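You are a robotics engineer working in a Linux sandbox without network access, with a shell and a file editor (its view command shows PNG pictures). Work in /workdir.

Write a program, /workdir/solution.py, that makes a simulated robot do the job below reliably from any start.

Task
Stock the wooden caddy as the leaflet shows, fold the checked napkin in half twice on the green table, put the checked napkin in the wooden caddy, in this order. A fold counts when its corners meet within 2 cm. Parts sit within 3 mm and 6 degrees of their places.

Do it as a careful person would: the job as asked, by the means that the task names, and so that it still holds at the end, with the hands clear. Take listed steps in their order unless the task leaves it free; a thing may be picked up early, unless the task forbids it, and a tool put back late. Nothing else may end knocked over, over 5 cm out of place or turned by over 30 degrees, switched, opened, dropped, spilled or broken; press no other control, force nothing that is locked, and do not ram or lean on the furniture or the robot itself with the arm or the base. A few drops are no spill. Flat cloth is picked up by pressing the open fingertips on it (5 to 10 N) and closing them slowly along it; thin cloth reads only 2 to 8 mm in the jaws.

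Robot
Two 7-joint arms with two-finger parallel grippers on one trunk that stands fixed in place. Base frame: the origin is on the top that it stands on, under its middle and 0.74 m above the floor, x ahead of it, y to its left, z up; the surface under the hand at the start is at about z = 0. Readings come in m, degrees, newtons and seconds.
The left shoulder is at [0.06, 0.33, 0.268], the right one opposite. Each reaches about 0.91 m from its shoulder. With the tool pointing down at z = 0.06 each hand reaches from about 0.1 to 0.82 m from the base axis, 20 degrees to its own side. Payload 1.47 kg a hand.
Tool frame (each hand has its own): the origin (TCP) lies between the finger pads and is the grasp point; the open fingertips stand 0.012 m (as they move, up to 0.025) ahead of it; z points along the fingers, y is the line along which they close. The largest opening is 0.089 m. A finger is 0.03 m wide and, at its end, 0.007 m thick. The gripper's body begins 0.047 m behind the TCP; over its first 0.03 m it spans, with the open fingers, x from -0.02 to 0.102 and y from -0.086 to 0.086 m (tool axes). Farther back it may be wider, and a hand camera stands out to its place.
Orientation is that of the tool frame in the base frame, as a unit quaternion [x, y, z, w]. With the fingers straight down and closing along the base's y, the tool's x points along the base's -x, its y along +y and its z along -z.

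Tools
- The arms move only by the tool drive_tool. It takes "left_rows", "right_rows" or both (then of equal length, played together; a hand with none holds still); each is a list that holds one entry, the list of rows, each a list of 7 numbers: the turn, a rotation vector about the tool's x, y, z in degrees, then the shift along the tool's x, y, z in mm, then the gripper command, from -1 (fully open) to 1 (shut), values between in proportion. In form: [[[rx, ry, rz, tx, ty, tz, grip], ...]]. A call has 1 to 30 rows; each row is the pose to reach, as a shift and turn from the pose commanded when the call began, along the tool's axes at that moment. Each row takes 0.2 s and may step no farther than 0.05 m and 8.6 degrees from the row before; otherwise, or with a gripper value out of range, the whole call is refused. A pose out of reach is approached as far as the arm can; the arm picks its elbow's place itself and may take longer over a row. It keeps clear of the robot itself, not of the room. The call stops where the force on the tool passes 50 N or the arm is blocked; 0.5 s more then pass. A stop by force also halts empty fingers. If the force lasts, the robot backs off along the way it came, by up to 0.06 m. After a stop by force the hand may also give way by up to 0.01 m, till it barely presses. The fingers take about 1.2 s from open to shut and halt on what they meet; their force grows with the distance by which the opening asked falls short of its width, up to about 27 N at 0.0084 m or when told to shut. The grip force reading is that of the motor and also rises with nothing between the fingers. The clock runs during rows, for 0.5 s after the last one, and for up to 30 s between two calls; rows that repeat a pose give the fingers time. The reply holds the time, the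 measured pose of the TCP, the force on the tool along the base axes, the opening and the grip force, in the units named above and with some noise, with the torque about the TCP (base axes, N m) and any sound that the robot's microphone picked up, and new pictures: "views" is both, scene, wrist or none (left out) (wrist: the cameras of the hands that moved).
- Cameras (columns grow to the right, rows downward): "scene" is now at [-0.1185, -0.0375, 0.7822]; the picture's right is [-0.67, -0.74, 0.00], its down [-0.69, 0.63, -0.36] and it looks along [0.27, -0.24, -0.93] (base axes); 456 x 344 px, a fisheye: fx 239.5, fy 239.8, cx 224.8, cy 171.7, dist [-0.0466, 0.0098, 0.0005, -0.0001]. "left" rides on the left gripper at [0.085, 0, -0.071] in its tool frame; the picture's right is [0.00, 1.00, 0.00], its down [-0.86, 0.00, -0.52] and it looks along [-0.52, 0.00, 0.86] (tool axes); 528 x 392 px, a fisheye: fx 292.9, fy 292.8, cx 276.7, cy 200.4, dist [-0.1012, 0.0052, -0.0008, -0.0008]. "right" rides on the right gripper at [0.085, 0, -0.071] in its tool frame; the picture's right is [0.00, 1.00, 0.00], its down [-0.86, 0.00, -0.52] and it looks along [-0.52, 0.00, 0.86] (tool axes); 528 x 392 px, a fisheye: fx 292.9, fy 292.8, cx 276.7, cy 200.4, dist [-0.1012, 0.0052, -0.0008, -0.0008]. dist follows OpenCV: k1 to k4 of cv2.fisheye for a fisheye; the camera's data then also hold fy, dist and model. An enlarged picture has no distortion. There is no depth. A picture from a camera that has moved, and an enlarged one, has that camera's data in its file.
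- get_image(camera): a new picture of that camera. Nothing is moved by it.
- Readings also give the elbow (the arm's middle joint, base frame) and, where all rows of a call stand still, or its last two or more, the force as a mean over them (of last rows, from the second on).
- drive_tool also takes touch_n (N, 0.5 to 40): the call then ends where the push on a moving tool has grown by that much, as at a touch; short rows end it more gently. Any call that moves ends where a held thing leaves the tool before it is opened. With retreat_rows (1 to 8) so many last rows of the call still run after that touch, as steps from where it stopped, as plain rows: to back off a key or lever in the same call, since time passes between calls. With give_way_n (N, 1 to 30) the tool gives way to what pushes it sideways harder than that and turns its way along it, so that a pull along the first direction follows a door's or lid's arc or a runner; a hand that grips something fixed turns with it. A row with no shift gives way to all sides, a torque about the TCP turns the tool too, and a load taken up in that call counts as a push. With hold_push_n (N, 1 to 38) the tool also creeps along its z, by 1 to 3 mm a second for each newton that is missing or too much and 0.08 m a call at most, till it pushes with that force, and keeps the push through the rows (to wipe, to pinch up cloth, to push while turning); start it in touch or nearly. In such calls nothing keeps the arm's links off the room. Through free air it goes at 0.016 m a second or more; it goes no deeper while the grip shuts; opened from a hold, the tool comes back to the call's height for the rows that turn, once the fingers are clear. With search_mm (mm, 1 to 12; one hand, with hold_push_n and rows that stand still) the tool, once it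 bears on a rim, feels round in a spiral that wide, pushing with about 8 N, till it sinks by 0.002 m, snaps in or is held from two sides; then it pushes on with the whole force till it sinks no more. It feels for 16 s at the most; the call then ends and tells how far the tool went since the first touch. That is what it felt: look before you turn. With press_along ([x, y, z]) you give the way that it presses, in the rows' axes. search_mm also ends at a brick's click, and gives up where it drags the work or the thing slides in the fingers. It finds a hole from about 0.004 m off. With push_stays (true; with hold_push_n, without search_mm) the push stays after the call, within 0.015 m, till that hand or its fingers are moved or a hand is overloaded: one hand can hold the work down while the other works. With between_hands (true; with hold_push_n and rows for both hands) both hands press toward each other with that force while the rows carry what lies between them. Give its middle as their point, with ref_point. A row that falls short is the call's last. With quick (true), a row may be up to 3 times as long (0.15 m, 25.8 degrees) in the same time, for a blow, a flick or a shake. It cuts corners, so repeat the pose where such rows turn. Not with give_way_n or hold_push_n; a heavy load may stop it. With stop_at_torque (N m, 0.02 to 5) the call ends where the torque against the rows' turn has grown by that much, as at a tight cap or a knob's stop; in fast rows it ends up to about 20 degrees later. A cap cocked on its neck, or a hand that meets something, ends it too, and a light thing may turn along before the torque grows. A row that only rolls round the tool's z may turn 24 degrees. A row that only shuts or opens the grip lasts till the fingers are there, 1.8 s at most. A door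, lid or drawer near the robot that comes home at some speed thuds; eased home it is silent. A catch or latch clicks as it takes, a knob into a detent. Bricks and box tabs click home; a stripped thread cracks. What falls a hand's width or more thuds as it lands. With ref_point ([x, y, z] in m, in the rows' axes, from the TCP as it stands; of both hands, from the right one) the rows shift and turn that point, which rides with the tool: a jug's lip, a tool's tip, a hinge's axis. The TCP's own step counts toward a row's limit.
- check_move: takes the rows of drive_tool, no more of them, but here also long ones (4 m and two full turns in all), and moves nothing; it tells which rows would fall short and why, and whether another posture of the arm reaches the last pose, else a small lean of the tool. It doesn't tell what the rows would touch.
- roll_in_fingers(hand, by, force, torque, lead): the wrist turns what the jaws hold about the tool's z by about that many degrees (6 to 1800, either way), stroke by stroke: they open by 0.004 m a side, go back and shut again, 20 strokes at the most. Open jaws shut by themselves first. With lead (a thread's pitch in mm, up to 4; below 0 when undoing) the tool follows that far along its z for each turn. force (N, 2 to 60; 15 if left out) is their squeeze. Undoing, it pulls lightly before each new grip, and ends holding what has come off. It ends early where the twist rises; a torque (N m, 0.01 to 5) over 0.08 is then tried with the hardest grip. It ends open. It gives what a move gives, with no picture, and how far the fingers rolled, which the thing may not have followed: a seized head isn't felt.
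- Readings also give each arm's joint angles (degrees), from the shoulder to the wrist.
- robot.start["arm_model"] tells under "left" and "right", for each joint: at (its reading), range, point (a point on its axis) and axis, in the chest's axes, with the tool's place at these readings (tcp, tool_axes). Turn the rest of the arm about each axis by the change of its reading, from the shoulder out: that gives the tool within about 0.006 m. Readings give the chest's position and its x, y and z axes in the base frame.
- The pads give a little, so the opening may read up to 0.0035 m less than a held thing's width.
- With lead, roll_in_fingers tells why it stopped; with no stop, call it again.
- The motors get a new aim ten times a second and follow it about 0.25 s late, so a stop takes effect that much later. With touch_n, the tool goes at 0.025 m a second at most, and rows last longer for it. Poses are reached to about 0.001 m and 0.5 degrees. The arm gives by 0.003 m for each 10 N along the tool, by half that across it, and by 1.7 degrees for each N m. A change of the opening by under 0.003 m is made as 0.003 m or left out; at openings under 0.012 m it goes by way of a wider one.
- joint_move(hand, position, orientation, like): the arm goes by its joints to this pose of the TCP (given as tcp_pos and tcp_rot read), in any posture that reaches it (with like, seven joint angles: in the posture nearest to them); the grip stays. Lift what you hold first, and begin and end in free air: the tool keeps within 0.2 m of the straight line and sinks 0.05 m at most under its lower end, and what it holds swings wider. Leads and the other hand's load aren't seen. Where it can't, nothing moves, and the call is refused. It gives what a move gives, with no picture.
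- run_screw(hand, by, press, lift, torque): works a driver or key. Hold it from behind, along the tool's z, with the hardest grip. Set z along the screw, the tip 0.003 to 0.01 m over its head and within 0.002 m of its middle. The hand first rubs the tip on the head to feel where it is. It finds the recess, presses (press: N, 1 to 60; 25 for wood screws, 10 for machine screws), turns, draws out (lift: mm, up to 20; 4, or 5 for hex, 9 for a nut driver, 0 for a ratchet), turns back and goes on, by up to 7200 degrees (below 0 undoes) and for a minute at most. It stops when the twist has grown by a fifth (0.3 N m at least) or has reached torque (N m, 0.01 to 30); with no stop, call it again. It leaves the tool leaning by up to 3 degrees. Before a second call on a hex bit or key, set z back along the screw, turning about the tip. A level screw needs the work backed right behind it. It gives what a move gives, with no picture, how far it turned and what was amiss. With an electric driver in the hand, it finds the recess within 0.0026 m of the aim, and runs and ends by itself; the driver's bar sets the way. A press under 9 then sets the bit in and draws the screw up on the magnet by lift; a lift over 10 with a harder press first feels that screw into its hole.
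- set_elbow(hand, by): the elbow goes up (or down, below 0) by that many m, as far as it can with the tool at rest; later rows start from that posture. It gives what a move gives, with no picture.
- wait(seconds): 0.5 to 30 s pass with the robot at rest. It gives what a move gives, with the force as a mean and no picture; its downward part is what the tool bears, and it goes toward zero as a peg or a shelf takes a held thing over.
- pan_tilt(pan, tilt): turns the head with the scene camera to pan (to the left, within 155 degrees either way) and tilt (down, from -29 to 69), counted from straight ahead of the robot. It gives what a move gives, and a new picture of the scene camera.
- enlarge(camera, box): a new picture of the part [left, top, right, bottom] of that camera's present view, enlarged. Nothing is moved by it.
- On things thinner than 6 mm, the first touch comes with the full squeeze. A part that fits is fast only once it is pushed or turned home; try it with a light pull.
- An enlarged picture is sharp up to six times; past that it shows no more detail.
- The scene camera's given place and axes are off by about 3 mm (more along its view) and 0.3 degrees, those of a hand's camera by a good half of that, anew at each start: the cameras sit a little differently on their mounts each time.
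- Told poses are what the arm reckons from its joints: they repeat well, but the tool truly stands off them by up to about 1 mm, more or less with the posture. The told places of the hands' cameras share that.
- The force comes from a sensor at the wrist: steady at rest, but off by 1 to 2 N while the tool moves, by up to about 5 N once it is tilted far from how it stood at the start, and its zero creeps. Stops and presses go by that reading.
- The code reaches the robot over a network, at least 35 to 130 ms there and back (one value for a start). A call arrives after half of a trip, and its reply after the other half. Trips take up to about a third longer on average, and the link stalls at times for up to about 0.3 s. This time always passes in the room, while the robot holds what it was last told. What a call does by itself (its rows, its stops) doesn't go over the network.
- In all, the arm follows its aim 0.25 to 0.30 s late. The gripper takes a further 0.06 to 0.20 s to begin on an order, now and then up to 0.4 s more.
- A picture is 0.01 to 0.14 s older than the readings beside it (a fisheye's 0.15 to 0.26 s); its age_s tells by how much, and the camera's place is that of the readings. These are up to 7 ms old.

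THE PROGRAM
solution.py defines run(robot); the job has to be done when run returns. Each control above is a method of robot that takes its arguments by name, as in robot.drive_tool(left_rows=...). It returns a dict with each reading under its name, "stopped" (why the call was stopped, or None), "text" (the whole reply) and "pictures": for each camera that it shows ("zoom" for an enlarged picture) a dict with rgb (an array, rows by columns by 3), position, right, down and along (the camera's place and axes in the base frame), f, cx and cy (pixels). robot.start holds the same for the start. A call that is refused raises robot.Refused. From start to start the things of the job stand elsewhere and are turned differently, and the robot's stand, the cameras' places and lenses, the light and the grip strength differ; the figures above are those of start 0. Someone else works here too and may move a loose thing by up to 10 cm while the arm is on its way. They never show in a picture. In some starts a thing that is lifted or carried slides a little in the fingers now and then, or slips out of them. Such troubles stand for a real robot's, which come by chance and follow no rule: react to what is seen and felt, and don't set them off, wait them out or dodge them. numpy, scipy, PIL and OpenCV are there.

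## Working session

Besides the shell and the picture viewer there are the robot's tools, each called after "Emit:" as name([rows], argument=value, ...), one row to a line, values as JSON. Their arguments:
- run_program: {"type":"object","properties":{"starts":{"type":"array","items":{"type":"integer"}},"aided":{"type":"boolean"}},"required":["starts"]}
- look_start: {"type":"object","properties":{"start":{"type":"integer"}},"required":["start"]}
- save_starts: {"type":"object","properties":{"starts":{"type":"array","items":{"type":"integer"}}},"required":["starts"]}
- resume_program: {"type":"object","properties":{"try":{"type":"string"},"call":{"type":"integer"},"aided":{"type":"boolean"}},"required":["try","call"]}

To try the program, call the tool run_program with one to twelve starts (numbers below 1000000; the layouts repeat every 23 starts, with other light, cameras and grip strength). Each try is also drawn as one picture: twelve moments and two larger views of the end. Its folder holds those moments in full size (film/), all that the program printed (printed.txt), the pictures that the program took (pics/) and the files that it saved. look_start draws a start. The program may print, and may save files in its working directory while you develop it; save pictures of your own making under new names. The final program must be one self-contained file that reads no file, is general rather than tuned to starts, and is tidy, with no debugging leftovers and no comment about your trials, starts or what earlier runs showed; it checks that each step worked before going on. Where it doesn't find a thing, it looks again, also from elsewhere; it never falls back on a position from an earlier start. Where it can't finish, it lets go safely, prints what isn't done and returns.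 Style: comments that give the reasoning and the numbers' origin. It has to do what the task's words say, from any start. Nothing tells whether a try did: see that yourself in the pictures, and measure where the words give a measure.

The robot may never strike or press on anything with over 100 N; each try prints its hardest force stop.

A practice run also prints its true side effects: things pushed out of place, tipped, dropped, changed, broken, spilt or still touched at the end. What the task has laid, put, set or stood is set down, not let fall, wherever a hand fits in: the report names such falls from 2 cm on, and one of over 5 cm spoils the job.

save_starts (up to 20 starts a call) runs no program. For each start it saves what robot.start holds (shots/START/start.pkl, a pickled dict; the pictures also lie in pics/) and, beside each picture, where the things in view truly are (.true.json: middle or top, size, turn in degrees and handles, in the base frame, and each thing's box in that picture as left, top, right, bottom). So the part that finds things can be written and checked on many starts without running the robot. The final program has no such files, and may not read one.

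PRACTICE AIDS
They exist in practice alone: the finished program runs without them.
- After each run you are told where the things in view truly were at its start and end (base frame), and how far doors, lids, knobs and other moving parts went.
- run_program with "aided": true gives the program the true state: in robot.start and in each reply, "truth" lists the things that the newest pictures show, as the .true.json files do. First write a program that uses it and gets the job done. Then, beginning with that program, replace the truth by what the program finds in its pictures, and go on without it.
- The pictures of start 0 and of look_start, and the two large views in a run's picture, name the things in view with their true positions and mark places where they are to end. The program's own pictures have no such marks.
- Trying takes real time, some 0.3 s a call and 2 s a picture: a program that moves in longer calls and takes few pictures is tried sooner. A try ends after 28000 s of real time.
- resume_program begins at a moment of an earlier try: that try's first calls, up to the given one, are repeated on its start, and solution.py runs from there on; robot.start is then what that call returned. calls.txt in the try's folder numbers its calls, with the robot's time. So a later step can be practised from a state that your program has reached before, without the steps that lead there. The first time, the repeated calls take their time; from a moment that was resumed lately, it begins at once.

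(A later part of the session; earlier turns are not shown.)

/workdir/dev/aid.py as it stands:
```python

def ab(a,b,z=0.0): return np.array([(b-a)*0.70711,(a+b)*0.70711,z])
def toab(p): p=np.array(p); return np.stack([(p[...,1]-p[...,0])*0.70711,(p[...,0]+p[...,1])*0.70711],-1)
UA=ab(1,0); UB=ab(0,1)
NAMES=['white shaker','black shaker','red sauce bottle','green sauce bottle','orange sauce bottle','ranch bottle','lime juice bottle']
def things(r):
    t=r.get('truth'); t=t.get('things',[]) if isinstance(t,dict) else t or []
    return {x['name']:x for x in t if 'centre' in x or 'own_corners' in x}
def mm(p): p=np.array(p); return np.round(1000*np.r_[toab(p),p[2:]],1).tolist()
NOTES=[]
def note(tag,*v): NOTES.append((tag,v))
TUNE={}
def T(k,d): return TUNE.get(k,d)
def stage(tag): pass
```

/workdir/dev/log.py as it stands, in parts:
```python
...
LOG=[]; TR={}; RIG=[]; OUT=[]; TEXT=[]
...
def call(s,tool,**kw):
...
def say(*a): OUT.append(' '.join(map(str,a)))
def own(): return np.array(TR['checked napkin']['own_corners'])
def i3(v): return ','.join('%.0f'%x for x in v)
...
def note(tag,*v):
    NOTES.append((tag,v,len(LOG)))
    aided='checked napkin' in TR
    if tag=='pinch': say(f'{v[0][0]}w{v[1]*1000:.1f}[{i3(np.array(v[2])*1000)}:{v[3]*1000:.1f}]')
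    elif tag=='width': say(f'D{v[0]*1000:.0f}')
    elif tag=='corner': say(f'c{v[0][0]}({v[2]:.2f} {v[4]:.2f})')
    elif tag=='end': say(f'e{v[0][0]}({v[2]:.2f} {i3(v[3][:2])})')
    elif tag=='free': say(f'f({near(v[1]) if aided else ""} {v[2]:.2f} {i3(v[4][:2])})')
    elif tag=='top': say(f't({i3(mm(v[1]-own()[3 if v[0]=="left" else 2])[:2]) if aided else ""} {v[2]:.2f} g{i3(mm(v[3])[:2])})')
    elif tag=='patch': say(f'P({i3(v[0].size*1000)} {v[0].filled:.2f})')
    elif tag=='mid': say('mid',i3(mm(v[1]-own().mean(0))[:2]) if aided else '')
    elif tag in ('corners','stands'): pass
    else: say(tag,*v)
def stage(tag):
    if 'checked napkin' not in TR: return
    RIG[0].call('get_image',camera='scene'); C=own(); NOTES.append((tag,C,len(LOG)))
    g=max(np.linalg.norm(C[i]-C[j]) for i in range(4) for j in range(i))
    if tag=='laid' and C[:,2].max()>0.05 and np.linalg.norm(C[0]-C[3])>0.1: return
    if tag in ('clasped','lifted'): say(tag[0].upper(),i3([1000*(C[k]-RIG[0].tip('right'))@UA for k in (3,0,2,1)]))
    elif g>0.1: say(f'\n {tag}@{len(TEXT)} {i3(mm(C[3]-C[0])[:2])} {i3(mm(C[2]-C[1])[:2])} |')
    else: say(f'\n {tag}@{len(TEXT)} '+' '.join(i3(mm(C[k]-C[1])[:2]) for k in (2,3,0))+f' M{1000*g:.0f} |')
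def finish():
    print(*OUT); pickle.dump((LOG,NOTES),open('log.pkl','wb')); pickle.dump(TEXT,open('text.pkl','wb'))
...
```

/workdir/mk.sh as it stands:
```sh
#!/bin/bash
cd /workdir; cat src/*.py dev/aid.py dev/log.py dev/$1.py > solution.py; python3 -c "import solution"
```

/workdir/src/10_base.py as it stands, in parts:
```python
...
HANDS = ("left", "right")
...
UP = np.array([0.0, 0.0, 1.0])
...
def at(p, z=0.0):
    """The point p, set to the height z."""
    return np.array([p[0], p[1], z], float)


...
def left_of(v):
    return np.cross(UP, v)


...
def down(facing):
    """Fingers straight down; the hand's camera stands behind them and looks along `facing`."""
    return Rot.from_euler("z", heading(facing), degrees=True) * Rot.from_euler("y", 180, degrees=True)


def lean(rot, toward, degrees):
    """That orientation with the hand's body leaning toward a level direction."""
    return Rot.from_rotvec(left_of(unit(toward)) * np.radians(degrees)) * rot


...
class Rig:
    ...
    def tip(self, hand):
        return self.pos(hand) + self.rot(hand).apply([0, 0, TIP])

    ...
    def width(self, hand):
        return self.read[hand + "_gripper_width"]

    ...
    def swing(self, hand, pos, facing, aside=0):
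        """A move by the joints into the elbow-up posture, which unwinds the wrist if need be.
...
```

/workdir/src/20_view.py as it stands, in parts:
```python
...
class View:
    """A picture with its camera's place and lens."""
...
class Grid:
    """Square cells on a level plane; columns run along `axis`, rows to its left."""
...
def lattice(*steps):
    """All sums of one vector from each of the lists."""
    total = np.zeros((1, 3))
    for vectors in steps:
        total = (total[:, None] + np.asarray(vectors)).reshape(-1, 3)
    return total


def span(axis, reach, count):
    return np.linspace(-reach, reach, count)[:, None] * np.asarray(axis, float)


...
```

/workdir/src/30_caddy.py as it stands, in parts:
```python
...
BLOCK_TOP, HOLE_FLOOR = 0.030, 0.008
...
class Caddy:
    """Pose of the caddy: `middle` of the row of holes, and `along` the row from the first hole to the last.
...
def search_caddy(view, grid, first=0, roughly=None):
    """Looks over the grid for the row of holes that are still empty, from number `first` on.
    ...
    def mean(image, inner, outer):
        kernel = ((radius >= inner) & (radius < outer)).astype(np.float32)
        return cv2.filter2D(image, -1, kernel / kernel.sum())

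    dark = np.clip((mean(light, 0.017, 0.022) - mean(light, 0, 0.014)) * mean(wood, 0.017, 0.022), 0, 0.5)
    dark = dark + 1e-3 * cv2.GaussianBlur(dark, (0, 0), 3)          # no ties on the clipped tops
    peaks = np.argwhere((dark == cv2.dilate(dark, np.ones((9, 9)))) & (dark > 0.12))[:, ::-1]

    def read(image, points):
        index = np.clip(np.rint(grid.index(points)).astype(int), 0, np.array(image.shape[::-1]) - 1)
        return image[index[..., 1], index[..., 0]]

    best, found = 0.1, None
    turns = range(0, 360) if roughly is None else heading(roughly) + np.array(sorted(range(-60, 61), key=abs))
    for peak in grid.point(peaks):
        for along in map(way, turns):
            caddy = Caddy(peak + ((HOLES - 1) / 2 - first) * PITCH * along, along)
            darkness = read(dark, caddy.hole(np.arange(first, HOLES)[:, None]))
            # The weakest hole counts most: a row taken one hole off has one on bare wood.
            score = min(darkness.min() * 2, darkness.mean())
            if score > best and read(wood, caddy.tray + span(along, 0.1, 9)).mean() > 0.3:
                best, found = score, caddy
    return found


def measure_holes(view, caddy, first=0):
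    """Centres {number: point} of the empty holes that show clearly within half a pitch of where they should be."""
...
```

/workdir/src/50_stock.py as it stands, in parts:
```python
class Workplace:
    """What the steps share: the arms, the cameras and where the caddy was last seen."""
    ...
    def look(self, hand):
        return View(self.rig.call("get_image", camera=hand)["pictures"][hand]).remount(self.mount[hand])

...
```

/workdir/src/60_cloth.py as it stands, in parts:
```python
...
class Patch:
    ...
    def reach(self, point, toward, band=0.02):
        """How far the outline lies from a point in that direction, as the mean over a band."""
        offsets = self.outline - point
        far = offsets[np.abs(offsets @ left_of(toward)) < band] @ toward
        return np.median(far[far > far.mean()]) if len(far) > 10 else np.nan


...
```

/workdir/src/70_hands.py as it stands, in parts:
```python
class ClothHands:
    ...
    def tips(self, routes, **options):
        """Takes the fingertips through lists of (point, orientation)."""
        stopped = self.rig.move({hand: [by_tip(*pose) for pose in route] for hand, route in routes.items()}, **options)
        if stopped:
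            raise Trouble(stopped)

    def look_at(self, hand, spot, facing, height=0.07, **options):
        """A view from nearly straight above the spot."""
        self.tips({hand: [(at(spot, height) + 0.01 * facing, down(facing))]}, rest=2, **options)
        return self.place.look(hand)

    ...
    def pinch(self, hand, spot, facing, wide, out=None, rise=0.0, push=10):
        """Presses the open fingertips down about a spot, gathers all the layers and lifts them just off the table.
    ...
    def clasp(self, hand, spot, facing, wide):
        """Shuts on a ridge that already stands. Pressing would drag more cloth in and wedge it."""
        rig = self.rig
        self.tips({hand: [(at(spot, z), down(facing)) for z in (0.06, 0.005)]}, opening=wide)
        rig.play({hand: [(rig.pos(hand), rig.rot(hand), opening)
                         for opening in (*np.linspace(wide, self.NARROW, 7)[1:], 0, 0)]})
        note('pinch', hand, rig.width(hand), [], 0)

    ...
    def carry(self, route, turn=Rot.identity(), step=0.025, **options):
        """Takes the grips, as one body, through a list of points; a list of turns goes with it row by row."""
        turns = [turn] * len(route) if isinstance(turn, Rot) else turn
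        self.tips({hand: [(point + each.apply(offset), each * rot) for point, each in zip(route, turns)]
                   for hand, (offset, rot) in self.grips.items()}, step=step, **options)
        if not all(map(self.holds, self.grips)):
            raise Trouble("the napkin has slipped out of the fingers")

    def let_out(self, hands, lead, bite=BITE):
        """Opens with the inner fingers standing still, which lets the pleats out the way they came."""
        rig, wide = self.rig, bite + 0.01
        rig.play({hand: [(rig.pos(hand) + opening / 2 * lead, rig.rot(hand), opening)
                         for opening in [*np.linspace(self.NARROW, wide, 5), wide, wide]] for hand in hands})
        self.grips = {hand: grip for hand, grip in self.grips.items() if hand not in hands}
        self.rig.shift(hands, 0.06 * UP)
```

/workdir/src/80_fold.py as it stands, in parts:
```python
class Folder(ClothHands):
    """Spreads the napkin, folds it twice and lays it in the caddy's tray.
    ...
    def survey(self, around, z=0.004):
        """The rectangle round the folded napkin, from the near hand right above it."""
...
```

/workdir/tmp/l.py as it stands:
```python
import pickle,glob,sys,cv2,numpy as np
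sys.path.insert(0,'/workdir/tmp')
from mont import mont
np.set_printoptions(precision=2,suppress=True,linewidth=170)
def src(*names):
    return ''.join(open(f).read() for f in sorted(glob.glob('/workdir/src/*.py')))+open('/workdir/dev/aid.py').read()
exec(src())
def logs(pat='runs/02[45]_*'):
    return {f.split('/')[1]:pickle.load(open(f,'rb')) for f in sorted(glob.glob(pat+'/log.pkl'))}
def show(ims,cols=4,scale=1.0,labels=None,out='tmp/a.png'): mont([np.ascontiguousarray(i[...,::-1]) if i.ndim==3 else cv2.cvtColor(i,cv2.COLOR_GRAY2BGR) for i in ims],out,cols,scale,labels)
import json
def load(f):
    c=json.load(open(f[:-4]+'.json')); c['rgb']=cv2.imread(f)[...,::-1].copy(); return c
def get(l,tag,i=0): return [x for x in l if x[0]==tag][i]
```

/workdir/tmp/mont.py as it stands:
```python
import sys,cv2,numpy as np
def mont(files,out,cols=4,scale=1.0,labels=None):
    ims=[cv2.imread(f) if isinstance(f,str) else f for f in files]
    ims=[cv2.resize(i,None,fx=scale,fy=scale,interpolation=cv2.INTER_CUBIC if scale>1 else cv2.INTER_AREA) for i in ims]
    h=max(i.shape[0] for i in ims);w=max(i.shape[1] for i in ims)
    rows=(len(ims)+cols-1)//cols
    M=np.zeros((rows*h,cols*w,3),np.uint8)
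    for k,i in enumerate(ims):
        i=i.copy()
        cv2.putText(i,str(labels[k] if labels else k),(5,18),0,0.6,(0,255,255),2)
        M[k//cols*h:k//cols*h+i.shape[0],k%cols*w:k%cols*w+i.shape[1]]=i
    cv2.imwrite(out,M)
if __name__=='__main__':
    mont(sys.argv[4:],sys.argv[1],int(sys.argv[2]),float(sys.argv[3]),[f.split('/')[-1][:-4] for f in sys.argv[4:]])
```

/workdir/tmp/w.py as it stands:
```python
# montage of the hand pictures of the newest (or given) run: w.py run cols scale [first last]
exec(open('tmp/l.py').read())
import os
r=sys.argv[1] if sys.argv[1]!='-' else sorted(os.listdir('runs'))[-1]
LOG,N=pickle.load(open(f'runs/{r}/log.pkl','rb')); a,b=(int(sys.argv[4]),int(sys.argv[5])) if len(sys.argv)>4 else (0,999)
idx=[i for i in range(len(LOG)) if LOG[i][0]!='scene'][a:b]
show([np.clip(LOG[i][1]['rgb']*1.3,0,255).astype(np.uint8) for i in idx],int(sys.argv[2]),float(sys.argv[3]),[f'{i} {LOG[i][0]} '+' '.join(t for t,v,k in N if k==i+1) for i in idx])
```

Emit:
run_program(starts=[49,50], aided=true)

```text
start 49: the program crashed; ended at 222 s after 132 calls; force stops 0; side effects: napkin is still touched; picture: runs/053_start49/film.png
truly, at the start (base frame, m): white shaker middle [0.717, -0.297, 0.048], turned 135.0 degrees; black shaker middle [0.674, -0.419, 0.048], turned 135.0 degrees; red sauce bottle middle [0.552, -0.462, 0.055], turned 135.0 degrees; green sauce bottle middle [0.729, -0.364, 0.055], turned 135.0 degrees; orange sauce bottle middle [0.607, -0.407, 0.055], turned 135.0 degrees; ranch bottle middle [0.662, -0.352, 0.055], turned 135.0 degrees; lime juice bottle middle [0.619, -0.474, 0.055], turned 135.0 degrees; checked napkin middle [0.194, 0.027, 0.014], its own corners [[0.247, 0.031, 0.001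], [0.231, -0.055, 0.004], [0.12, -0.092, 0.001], [0.168, 0.155, 0.001]], 35% lying open; green table top [0.214, -0.26, 0.0], turned 135.0 degrees; wooden caddy top [0.508, -0.227, 0.006], turned 135.0 degrees; table caddy leaflet middle [0.335, -0.607, 0.133], turned 139.0 degrees; wooden caddy middle [0.486, -0.249, 0.015], turned 135.0 degrees; bottle board middle [0.654, -0.399, 0.004], turned 135.0 degrees
truly, at the end (base frame, m): white shaker middle [0.717, -0.297, 0.048], turned 135.0 degrees; black shaker middle [0.674, -0.419, 0.048], turned 135.0 degrees; red sauce bottle middle [0.552, -0.462, 0.055], turned 135.0 degrees; green sauce bottle middle [0.729, -0.364, 0.055], turned 135.0 degrees; orange sauce bottle middle [0.607, -0.407, 0.055], turned 135.0 degrees; ranch bottle middle [0.662, -0.352, 0.055], turned 135.0 degrees; lime juice bottle middle [0.619, -0.474, 0.055], turned 135.0 degrees; checked napkin middle [0.197, -0.174, 0.036], its own corners [[0.093, -0.168, 0.001], [0.103, -0.202, 0.003], [0.113, -0.198, 0.001], [0.102, -0.185, 0.002]], 18% lying open; green table top [0.214, -0.26, 0.0], turned 135.0 degrees; wooden caddy top [0.508, -0.227, 0.006], turned 135.0 degrees; wooden caddy middle [0.486, -0.249, 0.015], turned 135.0 degrees; table caddy leaflet middle [0.335, -0.607, 0.133], turned 139.0 degrees
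cr(0.31 0.84) cr(0.20 0.87) wall@39 cr(0.25 0.77) wall@41 wall@42 cl(0.19 0.66) wall@44 wall@45 short@46 wall@46 wall@47 wall@48 cl(0.23 0.28) wall@50 wall@51 wall@52 wall@53 wall@54 wall@55 lw2.4[26,15,-7:0.6] wall@56 rw1.9[29,4:1.0] D320 f(0:2,-1 0.32 4,-7) f(1:0,-2 0.28 3,-1) 
 fold1@81 2,22 -2,8 | t(1,-3 0.46 g-1,3) t(-0,-7 1.06 g-1,1) 
 pressed1@92 0,6 1,4 | P(341,169 0.95) mid 2,-1 lw5.7[-16,-11,2:0.9] rw2.7[:0.0] C 133,149,-115,-116 L 112,128,-96,-98 
 fold2@121 -8,12 16,17 34,27 M44 | P(190,178 0.86) rw4.1[-1:2.5] 
 pinched@130 -7,10 10,20 29,28 M40 | LEANT@132 wall@132 STOP stopped in row 15 (right hand): the arm was blocked (upper arm on some TROUBLE stopped in row 15 (right hand): the arm was blocked (upper arm on something outside); the commanded pose is now the measured one
Traceback (most recent call last):
  File "solution.py", line 1272, in run
    finish()
    ~~~~~~^^
  File "solution.py", line 1258, in finish
    print(*OUT); pickle.dump((LOG,NOTES),open('log.pkl','wb')); pickle.dump(TEXT,open('text.pkl','wb'))
                 ~~~~~~~~~~~^^^^^^^^^^^^^^^^^^^^^^^^^^^^^^^^^^
_pickle.PicklingError: Can't pickle <class '<run_path>.Patch'>: import of module '<run_path>' failed

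start 50: the program crashed; ended at 263 s after 153 calls; force stops 0; side effects: none; picture: runs/053_start50/film.png
truly, at the start (base frame, m): white shaker middle [0.717, -0.297, 0.048], turned 135.0 degrees; black shaker middle [0.674, -0.419, 0.048], turned 135.0 degrees; red sauce bottle middle [0.552, -0.462, 0.055], turned 135.0 degrees; green sauce bottle middle [0.729, -0.364, 0.055], turned 135.0 degrees; orange sauce bottle middle [0.607, -0.407, 0.055], turned 135.0 degrees; ranch bottle middle [0.662, -0.352, 0.055], turned 135.0 degrees; lime juice bottle middle [0.619, -0.474, 0.055], turned 135.0 degrees; checked napkin middle [0.194, 0.027, 0.014], its own corners [[0.247, 0.031, 0.001], [0.231, -0.055, 0.004], [0.12, -0.092, 0.001], [0.168, 0.155, 0.001]], 35% lying open; green table top [0.214, -0.26, 0.0], turned 135.0 degrees; wooden caddy top [0.508, -0.227, 0.006], turned 135.0 degrees; wooden caddy middle [0.486, -0.249, 0.015], turned 135.0 degrees; table caddy leaflet middle [0.186, -0.633, 0.133], turned 132.0 degrees; bottle board middle [0.654, -0.399, 0.004], turned 135.0 degrees
truly, at the end (base frame, m): white shaker middle [0.717, -0.297, 0.048], turned 135.0 degrees; black shaker middle [0.674, -0.419, 0.048], turned 135.0 degrees; red sauce bottle middle [0.552, -0.462, 0.055], turned 135.0 degrees; green sauce bottle middle [0.729, -0.364, 0.055], turned 135.0 degrees; orange sauce bottle middle [0.607, -0.407, 0.055], turned 135.0 degrees; ranch bottle middle [0.662, -0.352, 0.055], turned 135.0 degrees; lime juice bottle middle [0.619, -0.474, 0.055], turned 135.0 degrees; checked napkin middle [0.499, -0.214, 0.013], its own corners [[0.382, -0.211, 0.008], [0.379, -0.213, 0.007], [0.394, -0.21, 0.007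], [0.412, -0.245, 0.008]], 25% lying open; green table top [0.214, -0.26, 0.0], turned 135.0 degrees; wooden caddy top [0.508, -0.227, 0.006], turned 135.0 degrees; wooden caddy middle [0.486, -0.249, 0.015], turned 135.0 degrees; bottle board middle [0.654, -0.399, 0.004], turned 135.0 degrees
cr(0.32 0.83) cr(0.22 0.87) cr(0.23 0.68) cl(0.22 0.54) short@46 cl(0.21 0.27) lw2.5[21,20,-20,-17,13:1.4] rw1.9[15,15,-16,10,-13:1.6] D320 f(0:4,1 0.37 4,-6) f(1:-1,2 0.33 -2,4) 
 fold1@88 1,26 1,8 | t(3,-0 0.49 g9,8) t(4,0 0.47 g1,2) t(-3,-6 0.81 g-4,1) 
 pressed1@105 -8,-1 2,6 | P(344,169 0.94) mid 3,-1 lw3.1[-17,-14,-11,0:1.5] rw2.8[:0.0] C 114,150,-147,-151 L 91,130,-128,-133 
 fold2@135 -11,21 -40,-6 0,3 M41 | P(188,166 0.90) rw3.7[-3:2.5] 
 pinched@144 -10,21 -43,-1 1,3 M45 | 
 in@148 -8,12 -45,-0 0,3 M45 | P(181,162 0.89) 
 tray@153 -8,13 -46,1 -1,4 M46 |
Traceback (most recent call last):
  File "solution.py", line 1272, in run
    finish()
    ~~~~~~^^
  File "solution.py", line 1258, in finish
    print(*OUT); pickle.dump((LOG,NOTES),open('log.pkl','wb')); pickle.dump(TEXT,open('text.pkl','wb'))
                 ~~~~~~~~~~~^^^^^^^^^^^^^^^^^^^^^^^^^^^^^^^^^^
_pickle.PicklingError: Can't pickle <class '<run_path>.Patch'>: import of module '<run_path>' failed
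```

```bash
cd /workdir && sed -i "s/    NOTES.append((tag,v,len(LOG)))/    NOTES.append((tag,[vars(x) if hasattr(x,'__dict__') else x for x in v],len(LOG)))/" dev/log.py && cat > tmp/p.py <<'EOF'
# p.py run cols scale numbers... : montage from the run's pics folder (hand cameras), by call number range
exec(open('tmp/l.py').read())
import os
fs=[]
for r in sys.argv[1].split(','):
    r=sorted(glob.glob(f'runs/{r}*'))
    for d in r:
        for f in sorted(glob.glob(d+'/pics/*.png')):
            b=os.path.basename(f); n=int(b.split('_')[0])
            if 'scene' not in b and any(int(x.split('-')[0])<=n<=int(x.split('-')[-1]) for x in sys.argv[4:]): fs.append(f)
show([np.clip(cv2.imread(f)[...,::-1]*1.25,0,255).astype(np.uint8) for f in fs],int(sys.argv[2]),float(sys.argv[3]),[f.split('/')[1][-2:]+' '+os.path.basename(f)[:-4] for f in fs])
EOF
ls runs/053_start49/pics/*.png | xargs -n1 basename | tr '\n' ' '; echo; ls runs/053_start50/pics/*.png | xargs -n1 basename | tr '\n' ' '
```

```text
000_left.png 000_right.png 000_scene.png 005_scene.png 007_scene.png 011_right.png 015_right.png 019_scene.png 021_scene.png 025_scene.png 027_scene.png 028_zoom.png 031_right.png 039_right.png 046_right.png 050_left.png 057_left.png 091_left.png 092_right.png 093_scene.png 097_scene.png 106_left.png 108_right.png 109_scene.png 116_right.png 129_right.png 133_right.png 134_scene.png 136_right.png 137_scene.png 143_scene.png 146_right.png 152_right.png 153_scene.png 
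000_left.png 000_right.png 000_scene.png 005_scene.png 007_scene.png 010_right.png 014_right.png 019_scene.png 021_scene.png 025_scene.png 027_scene.png 028_zoom.png 032_right.png 039_right.png 046_right.png 050_left.png 057_left.png 100_left.png 101_right.png 102_scene.png 106_scene.png 115_left.png 122_left.png 124_right.png 125_scene.png 132_right.png 146_right.png 150_right.png 151_scene.png 153_right.png 154_scene.png 160_scene.png 163_right.png 169_right.png 170_scene.png 173_right.png 174_scene.png 178_right.png 179_scene.png 
```

```bash
cd /workdir && python3 tmp/p.py 053_start49 4 0.9 106-152 && cp tmp/a.png tmp/b.png && python3 tmp/p.py 053_start50 4 0.9 122-178
```

```text
(no output)
```

View /workdir/tmp/b.png

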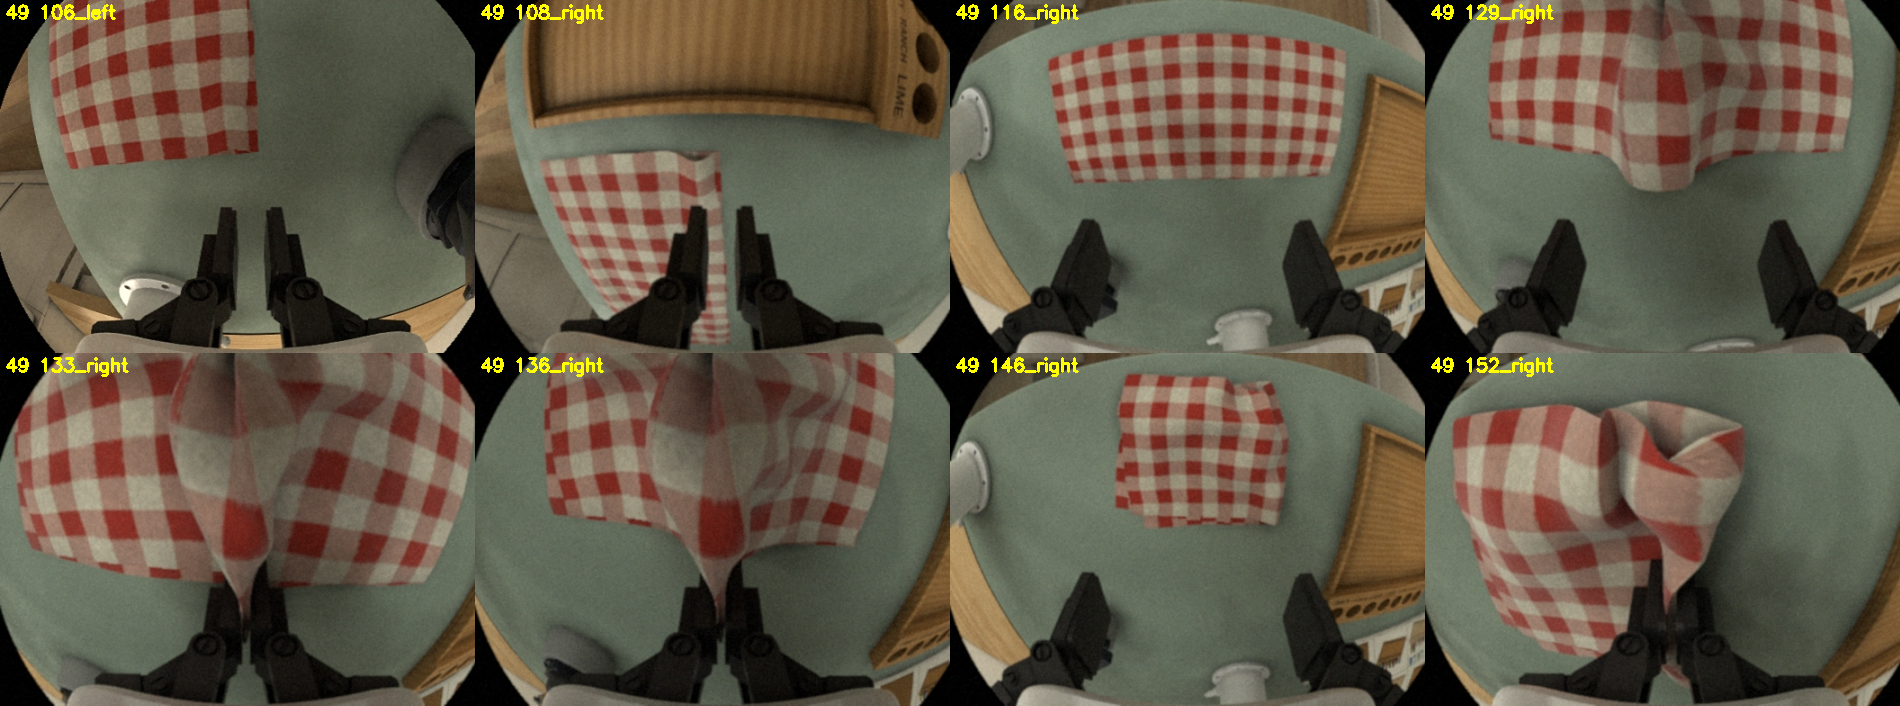

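View /workdir/tmp/a.png

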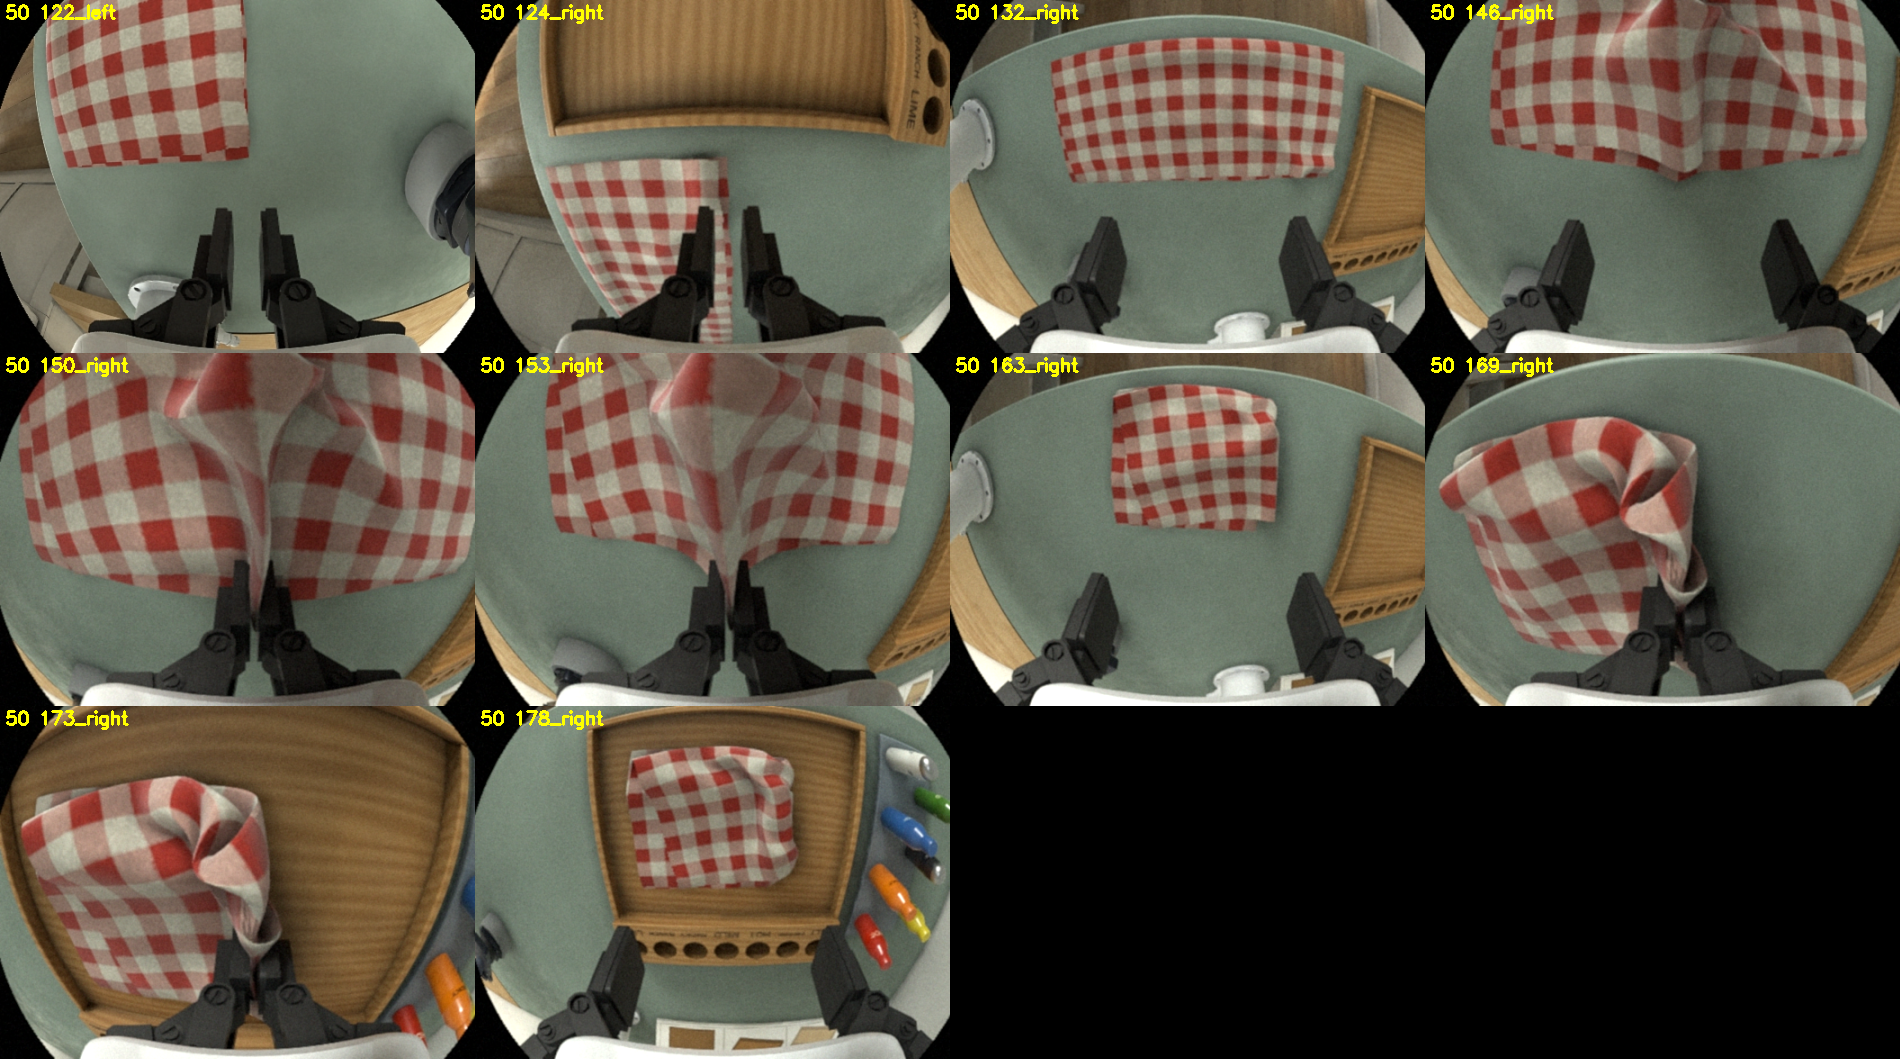

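```bash
cd /workdir && cat > tmp/t1.py <<'EOF'
exec(open('tmp/l.py').read())
for r in ('053_start49','053_start50'):
    v=View(load(f'runs/{r}/pics/007_scene.png')); c=search_caddy(v,Grid([0.35, 0, BLOCK_TOP], (0.55, 0.8), 0.002))
    print(mm(c.middle),mm(c.along),mm(c.tray))
    for f in sorted(glob.glob(f'runs/{r}/pics/01*_right.png')):
        v=View(load(f)); h=measure_holes(v,c); print({k:mm(p)[:2] for k,p in h.items()})
EOF
python3 tmp/t1.py; sed -n 125,135p runs/053_start49/calls.txt; ls runs/053_start49
```

```text
[-518.8, 36.8, 30.0] [-1000.0, -0.0, 0.0] [-518.8, -124.2, 6.0]
{1: [-437.1, 35.9], 2: [-477.2, 35.6], 3: [-517.4, 35.4], 4: [-557.4, 35.4], 5: [-597.4, 35.1], 6: [-637.1, 34.8]}
{0: [-401.0, 39.1], 1: [-441.1, 39.0], 2: [-481.3, 38.7], 3: [-521.5, 38.5], 4: [-561.6, 38.4], 5: [-601.9, 38.2]}
[-516.4, 45.3, 30.0] [1000.0, 0.0, 0.0] [-516.4, 206.3, 6.0]
{1: [-599.6, 37.8], 2: [-559.7, 37.7], 3: [-519.9, 37.6], 4: [-480.2, 37.4], 5: [-440.3, 37.6], 6: [-400.4, 37.4]}
{0: [-640.5, 40.7], 1: [-600.4, 40.8], 2: [-560.8, 40.7], 3: [-520.9, 40.6], 4: [-481.2, 40.7], 5: [-441.2, 40.7]}
125 209.2 s drive_tool
126 211.4 s drive_tool
127 215.8 s drive_tool
128 216.6 s drive_tool
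129 216.6 s get_image
130 216.7 s get_image
131 217.7 s drive_tool
132 222.1 s drive_tool
calls.txt
film
film.png
log.pkl
pics
printed.txt
solution.py
```

View /workdir/runs/053_start49/pics/007_scene.png

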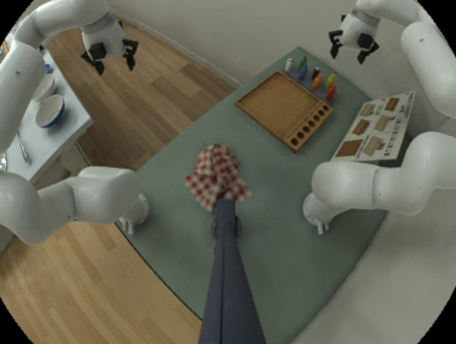

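```bash
cd /workdir && python3 - <<'EOF'
s=open('src/30_caddy.py').read()
s=s.replace('''            score = min(darkness.min() * 2, darkness.mean())
            if score > best and read(wood, caddy.tray + span(along, 0.1, 9)).mean() > 0.3:
                best, found = score, caddy
    return found''','''            score = min(darkness.min() * 2, darkness.mean())
            # The row looks the same from either end; the tray's side is the one with more wood.
            if score > best and woody(caddy) > max(0.3, woody(Caddy(caddy.middle, -along))):
                best, found = score, caddy
    return found''')
s=s.replace('''    best, found = 0.1, None
    turns =''','''    def woody(caddy):
        return read(wood, caddy.tray + lattice(span(caddy.along, 0.12, 9), span(caddy.front, 0.1, 7))).mean()

    best, found = 0.1, None
    turns =''')
open('src/30_caddy.py','w').write(s)
EOF
python3 tmp/t1.py | grep -v '^{'; for r in 039 040 041 042 043 044 045 046 047 048; do echo "== $r"; head -c 700 runs/${r}_start44/printed.txt; done
```

```text
[-516.4, 36.8, 30.0] [1000.0, 0.0, 0.0] [-516.4, 197.8, 6.0]
[-516.4, 45.3, 30.0] [1000.0, 0.0, 0.0] [-516.4, 206.3, 6.0]
== 039
el(0.16 -9,-17) lw2.8 er(0.16 -5,3) rw2.4 D120 TOUCH@24 TOUCH@25 TOUCH@26 f(0:1,39 0.81 -16,-10) f(3:0,1 0.33 2,14) TOUCH@30 TOUCH@31 TOUCH@32 
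 fold2@33 3-0 35,-97,0 2-1 -103,-175,-7 | 
 pressed2@38 3-0 34,-96,0 2-1 -112,-178,-11 | rw7.3 
 tray@54 3-0 -50,-9,-5 2-1 -140,156,-23 |
== 040
 r d4,6 cop25,-10 W2.1>2.1 z0,-56
 l d-8,1 cop23,1 W10.5>2.4 z3,-57
 {'rise': 0.002} r d0,4 cop-1,-0 W3.8>3.5 z6,-1
 l d-12,5 cop7,-5 W2.8>2.4 z27,-2
 {'rise': 0.005} r d-4,0 cop24,-5 W3.8>3.8 z2,-1
 l d-14,-18 cop32,-2 W3.2>3.2 z4,2
 {'bite': 0.05} r d-1,-1 cop31,19 W10.5>10.5 z11,-54
 STOP stopped in row 8 (left hand): the held thing left the tool; the comman l d-14,-16 cop30,-3 W17.5>2.8 z2,6
 {'bite': 0.05, 'push': 5} r d6,22 cop32,2 W4.6>2.8 z12,-1
 l d-14,-7 cop30,8 W3.2>3.2 z4,6
 {'bite': 0.05, 'inset': 0.02} r d8,12 cop40,12 W2.4>2.4 z-1,-55
 l d-25,-11 cop28,8 W3.5>3.2 z1,5

== 041
 r d4,6 cop18,-4 1.9:14 1.5:8 end-8 W2.1>2.1 z1,-5
 l d3,6 cop18,-4 1.9:-10 3.0:17 2.4:1 2.8:12 W4.6>3.8 z1,1
  r d-20,13 cop16,-10 2.0:14 1.6:-0 2.1:13 end-0 W10.1>10.1 z26,-56
 l d4,-7 cop18,-2 1.9:6 W6.6>3.5 z3,5
 {'aim': 0.0} r d-6,1 cop31,-4 0.6:-3 end-7 W4.6>3.8 z4,-2
 l d3,-1 cop10,6 1.9:-10 2.5:-11 3.2:20 2.0:6 W3.8>3.8 z1,-0
 {'aim': 0.0} r d-6,3 cop30,4 0.7:-4 end-7 W4.6>4.6 z5,-1
 l d1,-2 cop18,-8 1.4:-11 2.1:0 W3.8>3.8 z1,-0
 {'aim': 0.015} r d1,-2 cop28,-12 1.7:27 1.0:29 0.1:27 -0.6:46 end50 W0.0>0.0 z-41,-46
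 STOP stopped in row 2 (right hand): the held thing left the tool; the comma l d-1,-5 cop8,-10 2.9:17 W6.6>3.2 z-1,0
 {'aim': -0.008} STOP stopped in row 4 (right hand): th== 042
cop3,-2 gw1,2 W3.8 z 32,-71 f(2:55,-10 0.35 -32,-7) 2-1 -97,-63,0 yaw14 
 fold2@24 3-0 57,-42,22 2-1 -98,-64,0 | 
 pressed2@30 3-0 57,-28,0 2-1 -83,-93,0 |
== 043
^^^^^^^^^^^^^^^^^^^^^^^^^^^^^^^^^^^^^^^
                     orientation=down(facing).as_quat().tolist())["stopped"]
                     ^^^^^^^^^^^^^^^^^^^^^^^^^^^^^^^^^^^^^^^^^^^^
  File "solution.py", line 1106, in call
    r=_call(s,tool,**kw); TR.update(things(r))
  File "solution.py", line 80, in call
    reply = getattr(self.robot, tool)(**arguments)
           ~~~~~~~~~~~~^^
Refused: it found no way there; nothing moved

== 044
el(0.12 3,13) lw3.5[17,20,-9,-8,5:1.2] er(0.13 7,15) rw4.6[-5:2.0] D125 
 lifted@26 3-0 0,13,10 2-1 4,5,3 | f(1:-13,82 0.65 -7,-34) f(1:-0,2 0.68 5,34) 
 laid@32 3-0 -0,16,11 2-1 -20,-22,9 | 
 fold2@36 2-1 -17,-27,0 3-1 -13,-40,1 0-1 -15,-50,0 MAX 52 | 
 pressed2@45 2-1 -17,-27,0 3-1 -13,-42,2 0-1 -14,-51,0 MAX 53 | el(0.14 -0,1) lw3.2[-8,-6:2.3] er(0.33 -0,-11) rw3.2[-8,-3:2.3] D139 short@64 short@65 short@66 short@67 
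 tray@72 2-1 -20,-23,0 3-1 -28,-42,2 0-1 -30,-47,0 MAX 55 |
== 045
-16,170,0 -346,183,0 -342,190,0 -13,175,0 
 [4] W2.4>2.4 -26,162,1 -334,171,1 -303,148,1 -58,156,3 
 [2] W2.8>2.4 -28,158,1 -253,178,1 -262,158,3 -56,146,3 
 [15,-18,-18,44] W11.9>3.2 -118,148,1 -253,175,1 -298,141,5 -90,148,31 
 [6,17,-6,-8] W8.4>2.1 -103,144,1 -257,195,1 -292,168,1 -69,156,1 

== 046
Traceback (most recent call last):
  File "solution.py", line 1174, in run
    C=own()*[1,1,0]; oncloth(f,'right',C.mean(0)+0.018*UB,-UB,push=push,wide=wide)
                     ~~~~~~~^^^^^^^^^^^^^^^^^^^^^^^^^^^^^^^^^^^^^^^^^^^^^^^^^^^^^^
  File "solution.py", line 1168, in oncloth
    rig.play({hand:[(rig.pos(hand),rig.rot(hand),o) for o in np.linspace(0.013,wide+0.025,12)]},hold_push_n=push); rig.shift([hand],0.04*UP)
20N 0.046 [5] W3.2>2.4 from 329,330 shut 42,40 up 40,30
 STOP stopped in row 2 (right hand): the held thing left the tool; the comma 10N 0.07 [-9,-1] W4.6>3.5 from 282,316 shut 45,49 up 55,62
 STOP stopped in row 5 (right hand): the held thing left the tool; the comma 20N 0.06 [2] W91.7>6.6 from 268,296 shut 7,8 up 5,7
 STOP stopped in row 2 (right hand): the held thing left the tool; the comma
== 048
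l[-24,-24,-12,-7] W3.5>3.5 
 L 3:150,67,-172 0:149,61,-174 2:-138,73,-171 1:-141,66,-174 r[5] W13.3>13.3 
 R 3:117,-14,-1 0:118,-19,-3 2:-114,-9,-1 1:-121,-11,-3 D125 
 50 3:90,-19,-48 0:92,-23,-50 2:-96,-14,-50 1:-106,-6,-50 
 hang 3:6,-3,-118 0:-4,-8,-120 2:-2,6,-124 1:3,7,-134 W 35,133 
 laid2@31 2-1 -16,-5,0 3-1 -16,-15,3 0-1 -14,-18,0 MAX 23 | 
 fold2@35 2-1 -16,-5,0 3-1 -15,-15,3 0-1 -13,-19,0 MAX 23 |
```

```bash
cd /workdir && cat > dev/e12.py <<'EOF'
def st(rig,tag,h='right'):
    rig.call('get_image',camera='scene'); C=own(); t=rig.tip(h); say(f'\n {tag}',i3([1000*(C[k]-t)@UA for k in (3,0,2,1)]),'b',i3([1000*(C[k]-t)@UB for k in (3,0,2,1)]))
def folder(robot):
    w=Workplace(robot); w.rig.call('wait',seconds=0.5); w.rig.call('get_image',camera='scene'); LOG.clear()
    for h in HANDS: w.rig.opening[h]=0 if w.rig.width(h)<0.011 else w.rig.width(h)
    w.caddy=Caddy(ab(-0.5196,0.038),UA); return w,Folder(w)
def trial(w,f,wide=0.07,push=10,second='press',lift=0.016,inset=0.016):
    rig=w.rig; near,far='right','left'; around=at(own().mean(0))+0.08*UB
    rig.swing(near,at(around,0.2),-f.out); strip=f.survey(around); lead=strip.along; out=left_of(lead)*np.sign(left_of(lead)@f.out)
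    middle=strip.middle+(strip.reach(strip.middle,lead,0.05)-strip.reach(strip.middle,-lead,0.05))/2*lead
    hems=middle-strip.reach(middle,-out)*out; note('mid',middle,hems)
    f.pinch(near,hems+inset*out,-out,wide,push=push); st(rig,'R'); w.look(near)
    tilted=lean(down(-out),-out,24); p=at(rig.tip(near)); f.tips({near:[(at(p,lift),tilted)]}); st(rig,'up'); w.look(near)
    rig.swing(far,at(hems+0.22*out,0.2),-out); spot=p+0.126*out
    f.look_at(far,spot+0.03*out,-out,opening=wide)
    if second=='press': f.pinch(far,spot,-out,wide,push=push)
    else: f.clasp(far,spot,-out,wide)
    st(rig,'L'); w.look(near); w.look(far)
    ridge=(p+at(rig.tip(far)))/2; f.grips={far:(at(rig.tip(far))-ridge+0.006*UP,lean(down(-out),out,22)),near:(p-ridge,down(-out))}
    f.carry([at(ridge,0.05)],rest=2); st(rig,'50'); w.look(near)
    for part in [(0,0.17,0),(-0.14,0.17,0)],[(-0.13,0.135,0),(-0.06,0.11,0),(0.02,0.05,12),(0.06,0.012,25)]:
        f.carry([at(ridge+a*lead,z) for a,z,_ in part],[lean(Rot.identity(),lead,t) for _,_,t in part],0.02,rest=3)
    f.let_out(HANDS,lead); stage('fold2'); f.tips({far:[(at(rig.tip(far)+0.15*out,0.17),down(-out))]}); f.survey(ridge+0.01*lead)
def run(robot):
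    w,f=folder(robot)
    try: trial(w,f,**VAR)
    except Trouble as e: say('TROUBLE',e)
    except Exception: say(traceback.format_exc()[-300:])
    finish()
VAR=dict(wide=0.07,push=12)
EOF
./mk.sh e12
```

```text
(no output)
```

Emit:
resume_program(try="053_start49", call=92, aided=true)

```text
start 49: the program ran to its end; ended at 198 s after 43 calls; force stops 0; side effects: none; picture: runs/054_start49/film.png
truly, at the start (base frame, m): white shaker middle [0.717, -0.297, 0.048], turned 135.0 degrees; black shaker middle [0.674, -0.419, 0.048], turned 135.0 degrees; red sauce bottle middle [0.552, -0.462, 0.055], turned 135.0 degrees; green sauce bottle middle [0.729, -0.364, 0.055], turned 135.0 degrees; orange sauce bottle middle [0.607, -0.407, 0.055], turned 135.0 degrees; ranch bottle middle [0.662, -0.352, 0.055], turned 135.0 degrees; lime juice bottle middle [0.619, -0.474, 0.055], turned 135.0 degrees; checked napkin middle [0.194, 0.027, 0.014], its own corners [[0.247, 0.031, 0.001], [0.231, -0.055, 0.004], [0.12, -0.092, 0.001], [0.168, 0.155, 0.001]], 35% lying open; green table top [0.214, -0.26, 0.0], turned 135.0 degrees; wooden caddy top [0.508, -0.227, 0.006], turned 135.0 degrees; table caddy leaflet middle [0.335, -0.607, 0.133], turned 139.0 degrees; wooden caddy middle [0.486, -0.249, 0.015], turned 135.0 degrees; bottle board middle [0.654, -0.399, 0.004], turned 135.0 degrees
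truly, at the end (base frame, m): black shaker middle [0.674, -0.419, 0.048], turned 135.0 degrees; red sauce bottle middle [0.552, -0.462, 0.055], turned 135.0 degrees; orange sauce bottle middle [0.607, -0.407, 0.055], turned 135.0 degrees; ranch bottle middle [0.662, -0.352, 0.055], turned 135.0 degrees; lime juice bottle middle [0.619, -0.474, 0.055], turned 135.0 degrees; checked napkin middle [0.316, 0.062, 0.009], its own corners [[0.209, 0.101, 0.001], [0.218, 0.107, 0.001], [0.223, 0.075, 0.001], [0.204, 0.064, 0.001]], 25% lying open; green table top [0.214, -0.26, 0.0], turned 135.0 degrees; wooden caddy top [0.508, -0.227, 0.006], turned 135.0 degrees; wooden caddy middle [0.486, -0.249, 0.015], turned 135.0 degrees
P(341,170 0.96) mid 3,1 rw12.4[-3:0.0] 
 R 129,133,-138,-138 b -36,-40,-29,-31 
 up 125,135,-143,-141 b -39,-39,-29,-31 lw2.7[-13,-16,-5:1.0] 
 L 129,139,-143,-141 b -22,-19,-5,-6 
 50 103,113,-119,-117 b -13,-13,8,6 
 fold2@40 -26,-19 -20,-40 2,-11 M45 | P(192,173 0.85)
```

```bash
cd /workdir && python3 tmp/w.py - 4 0.9
```

```text
(no output)
```

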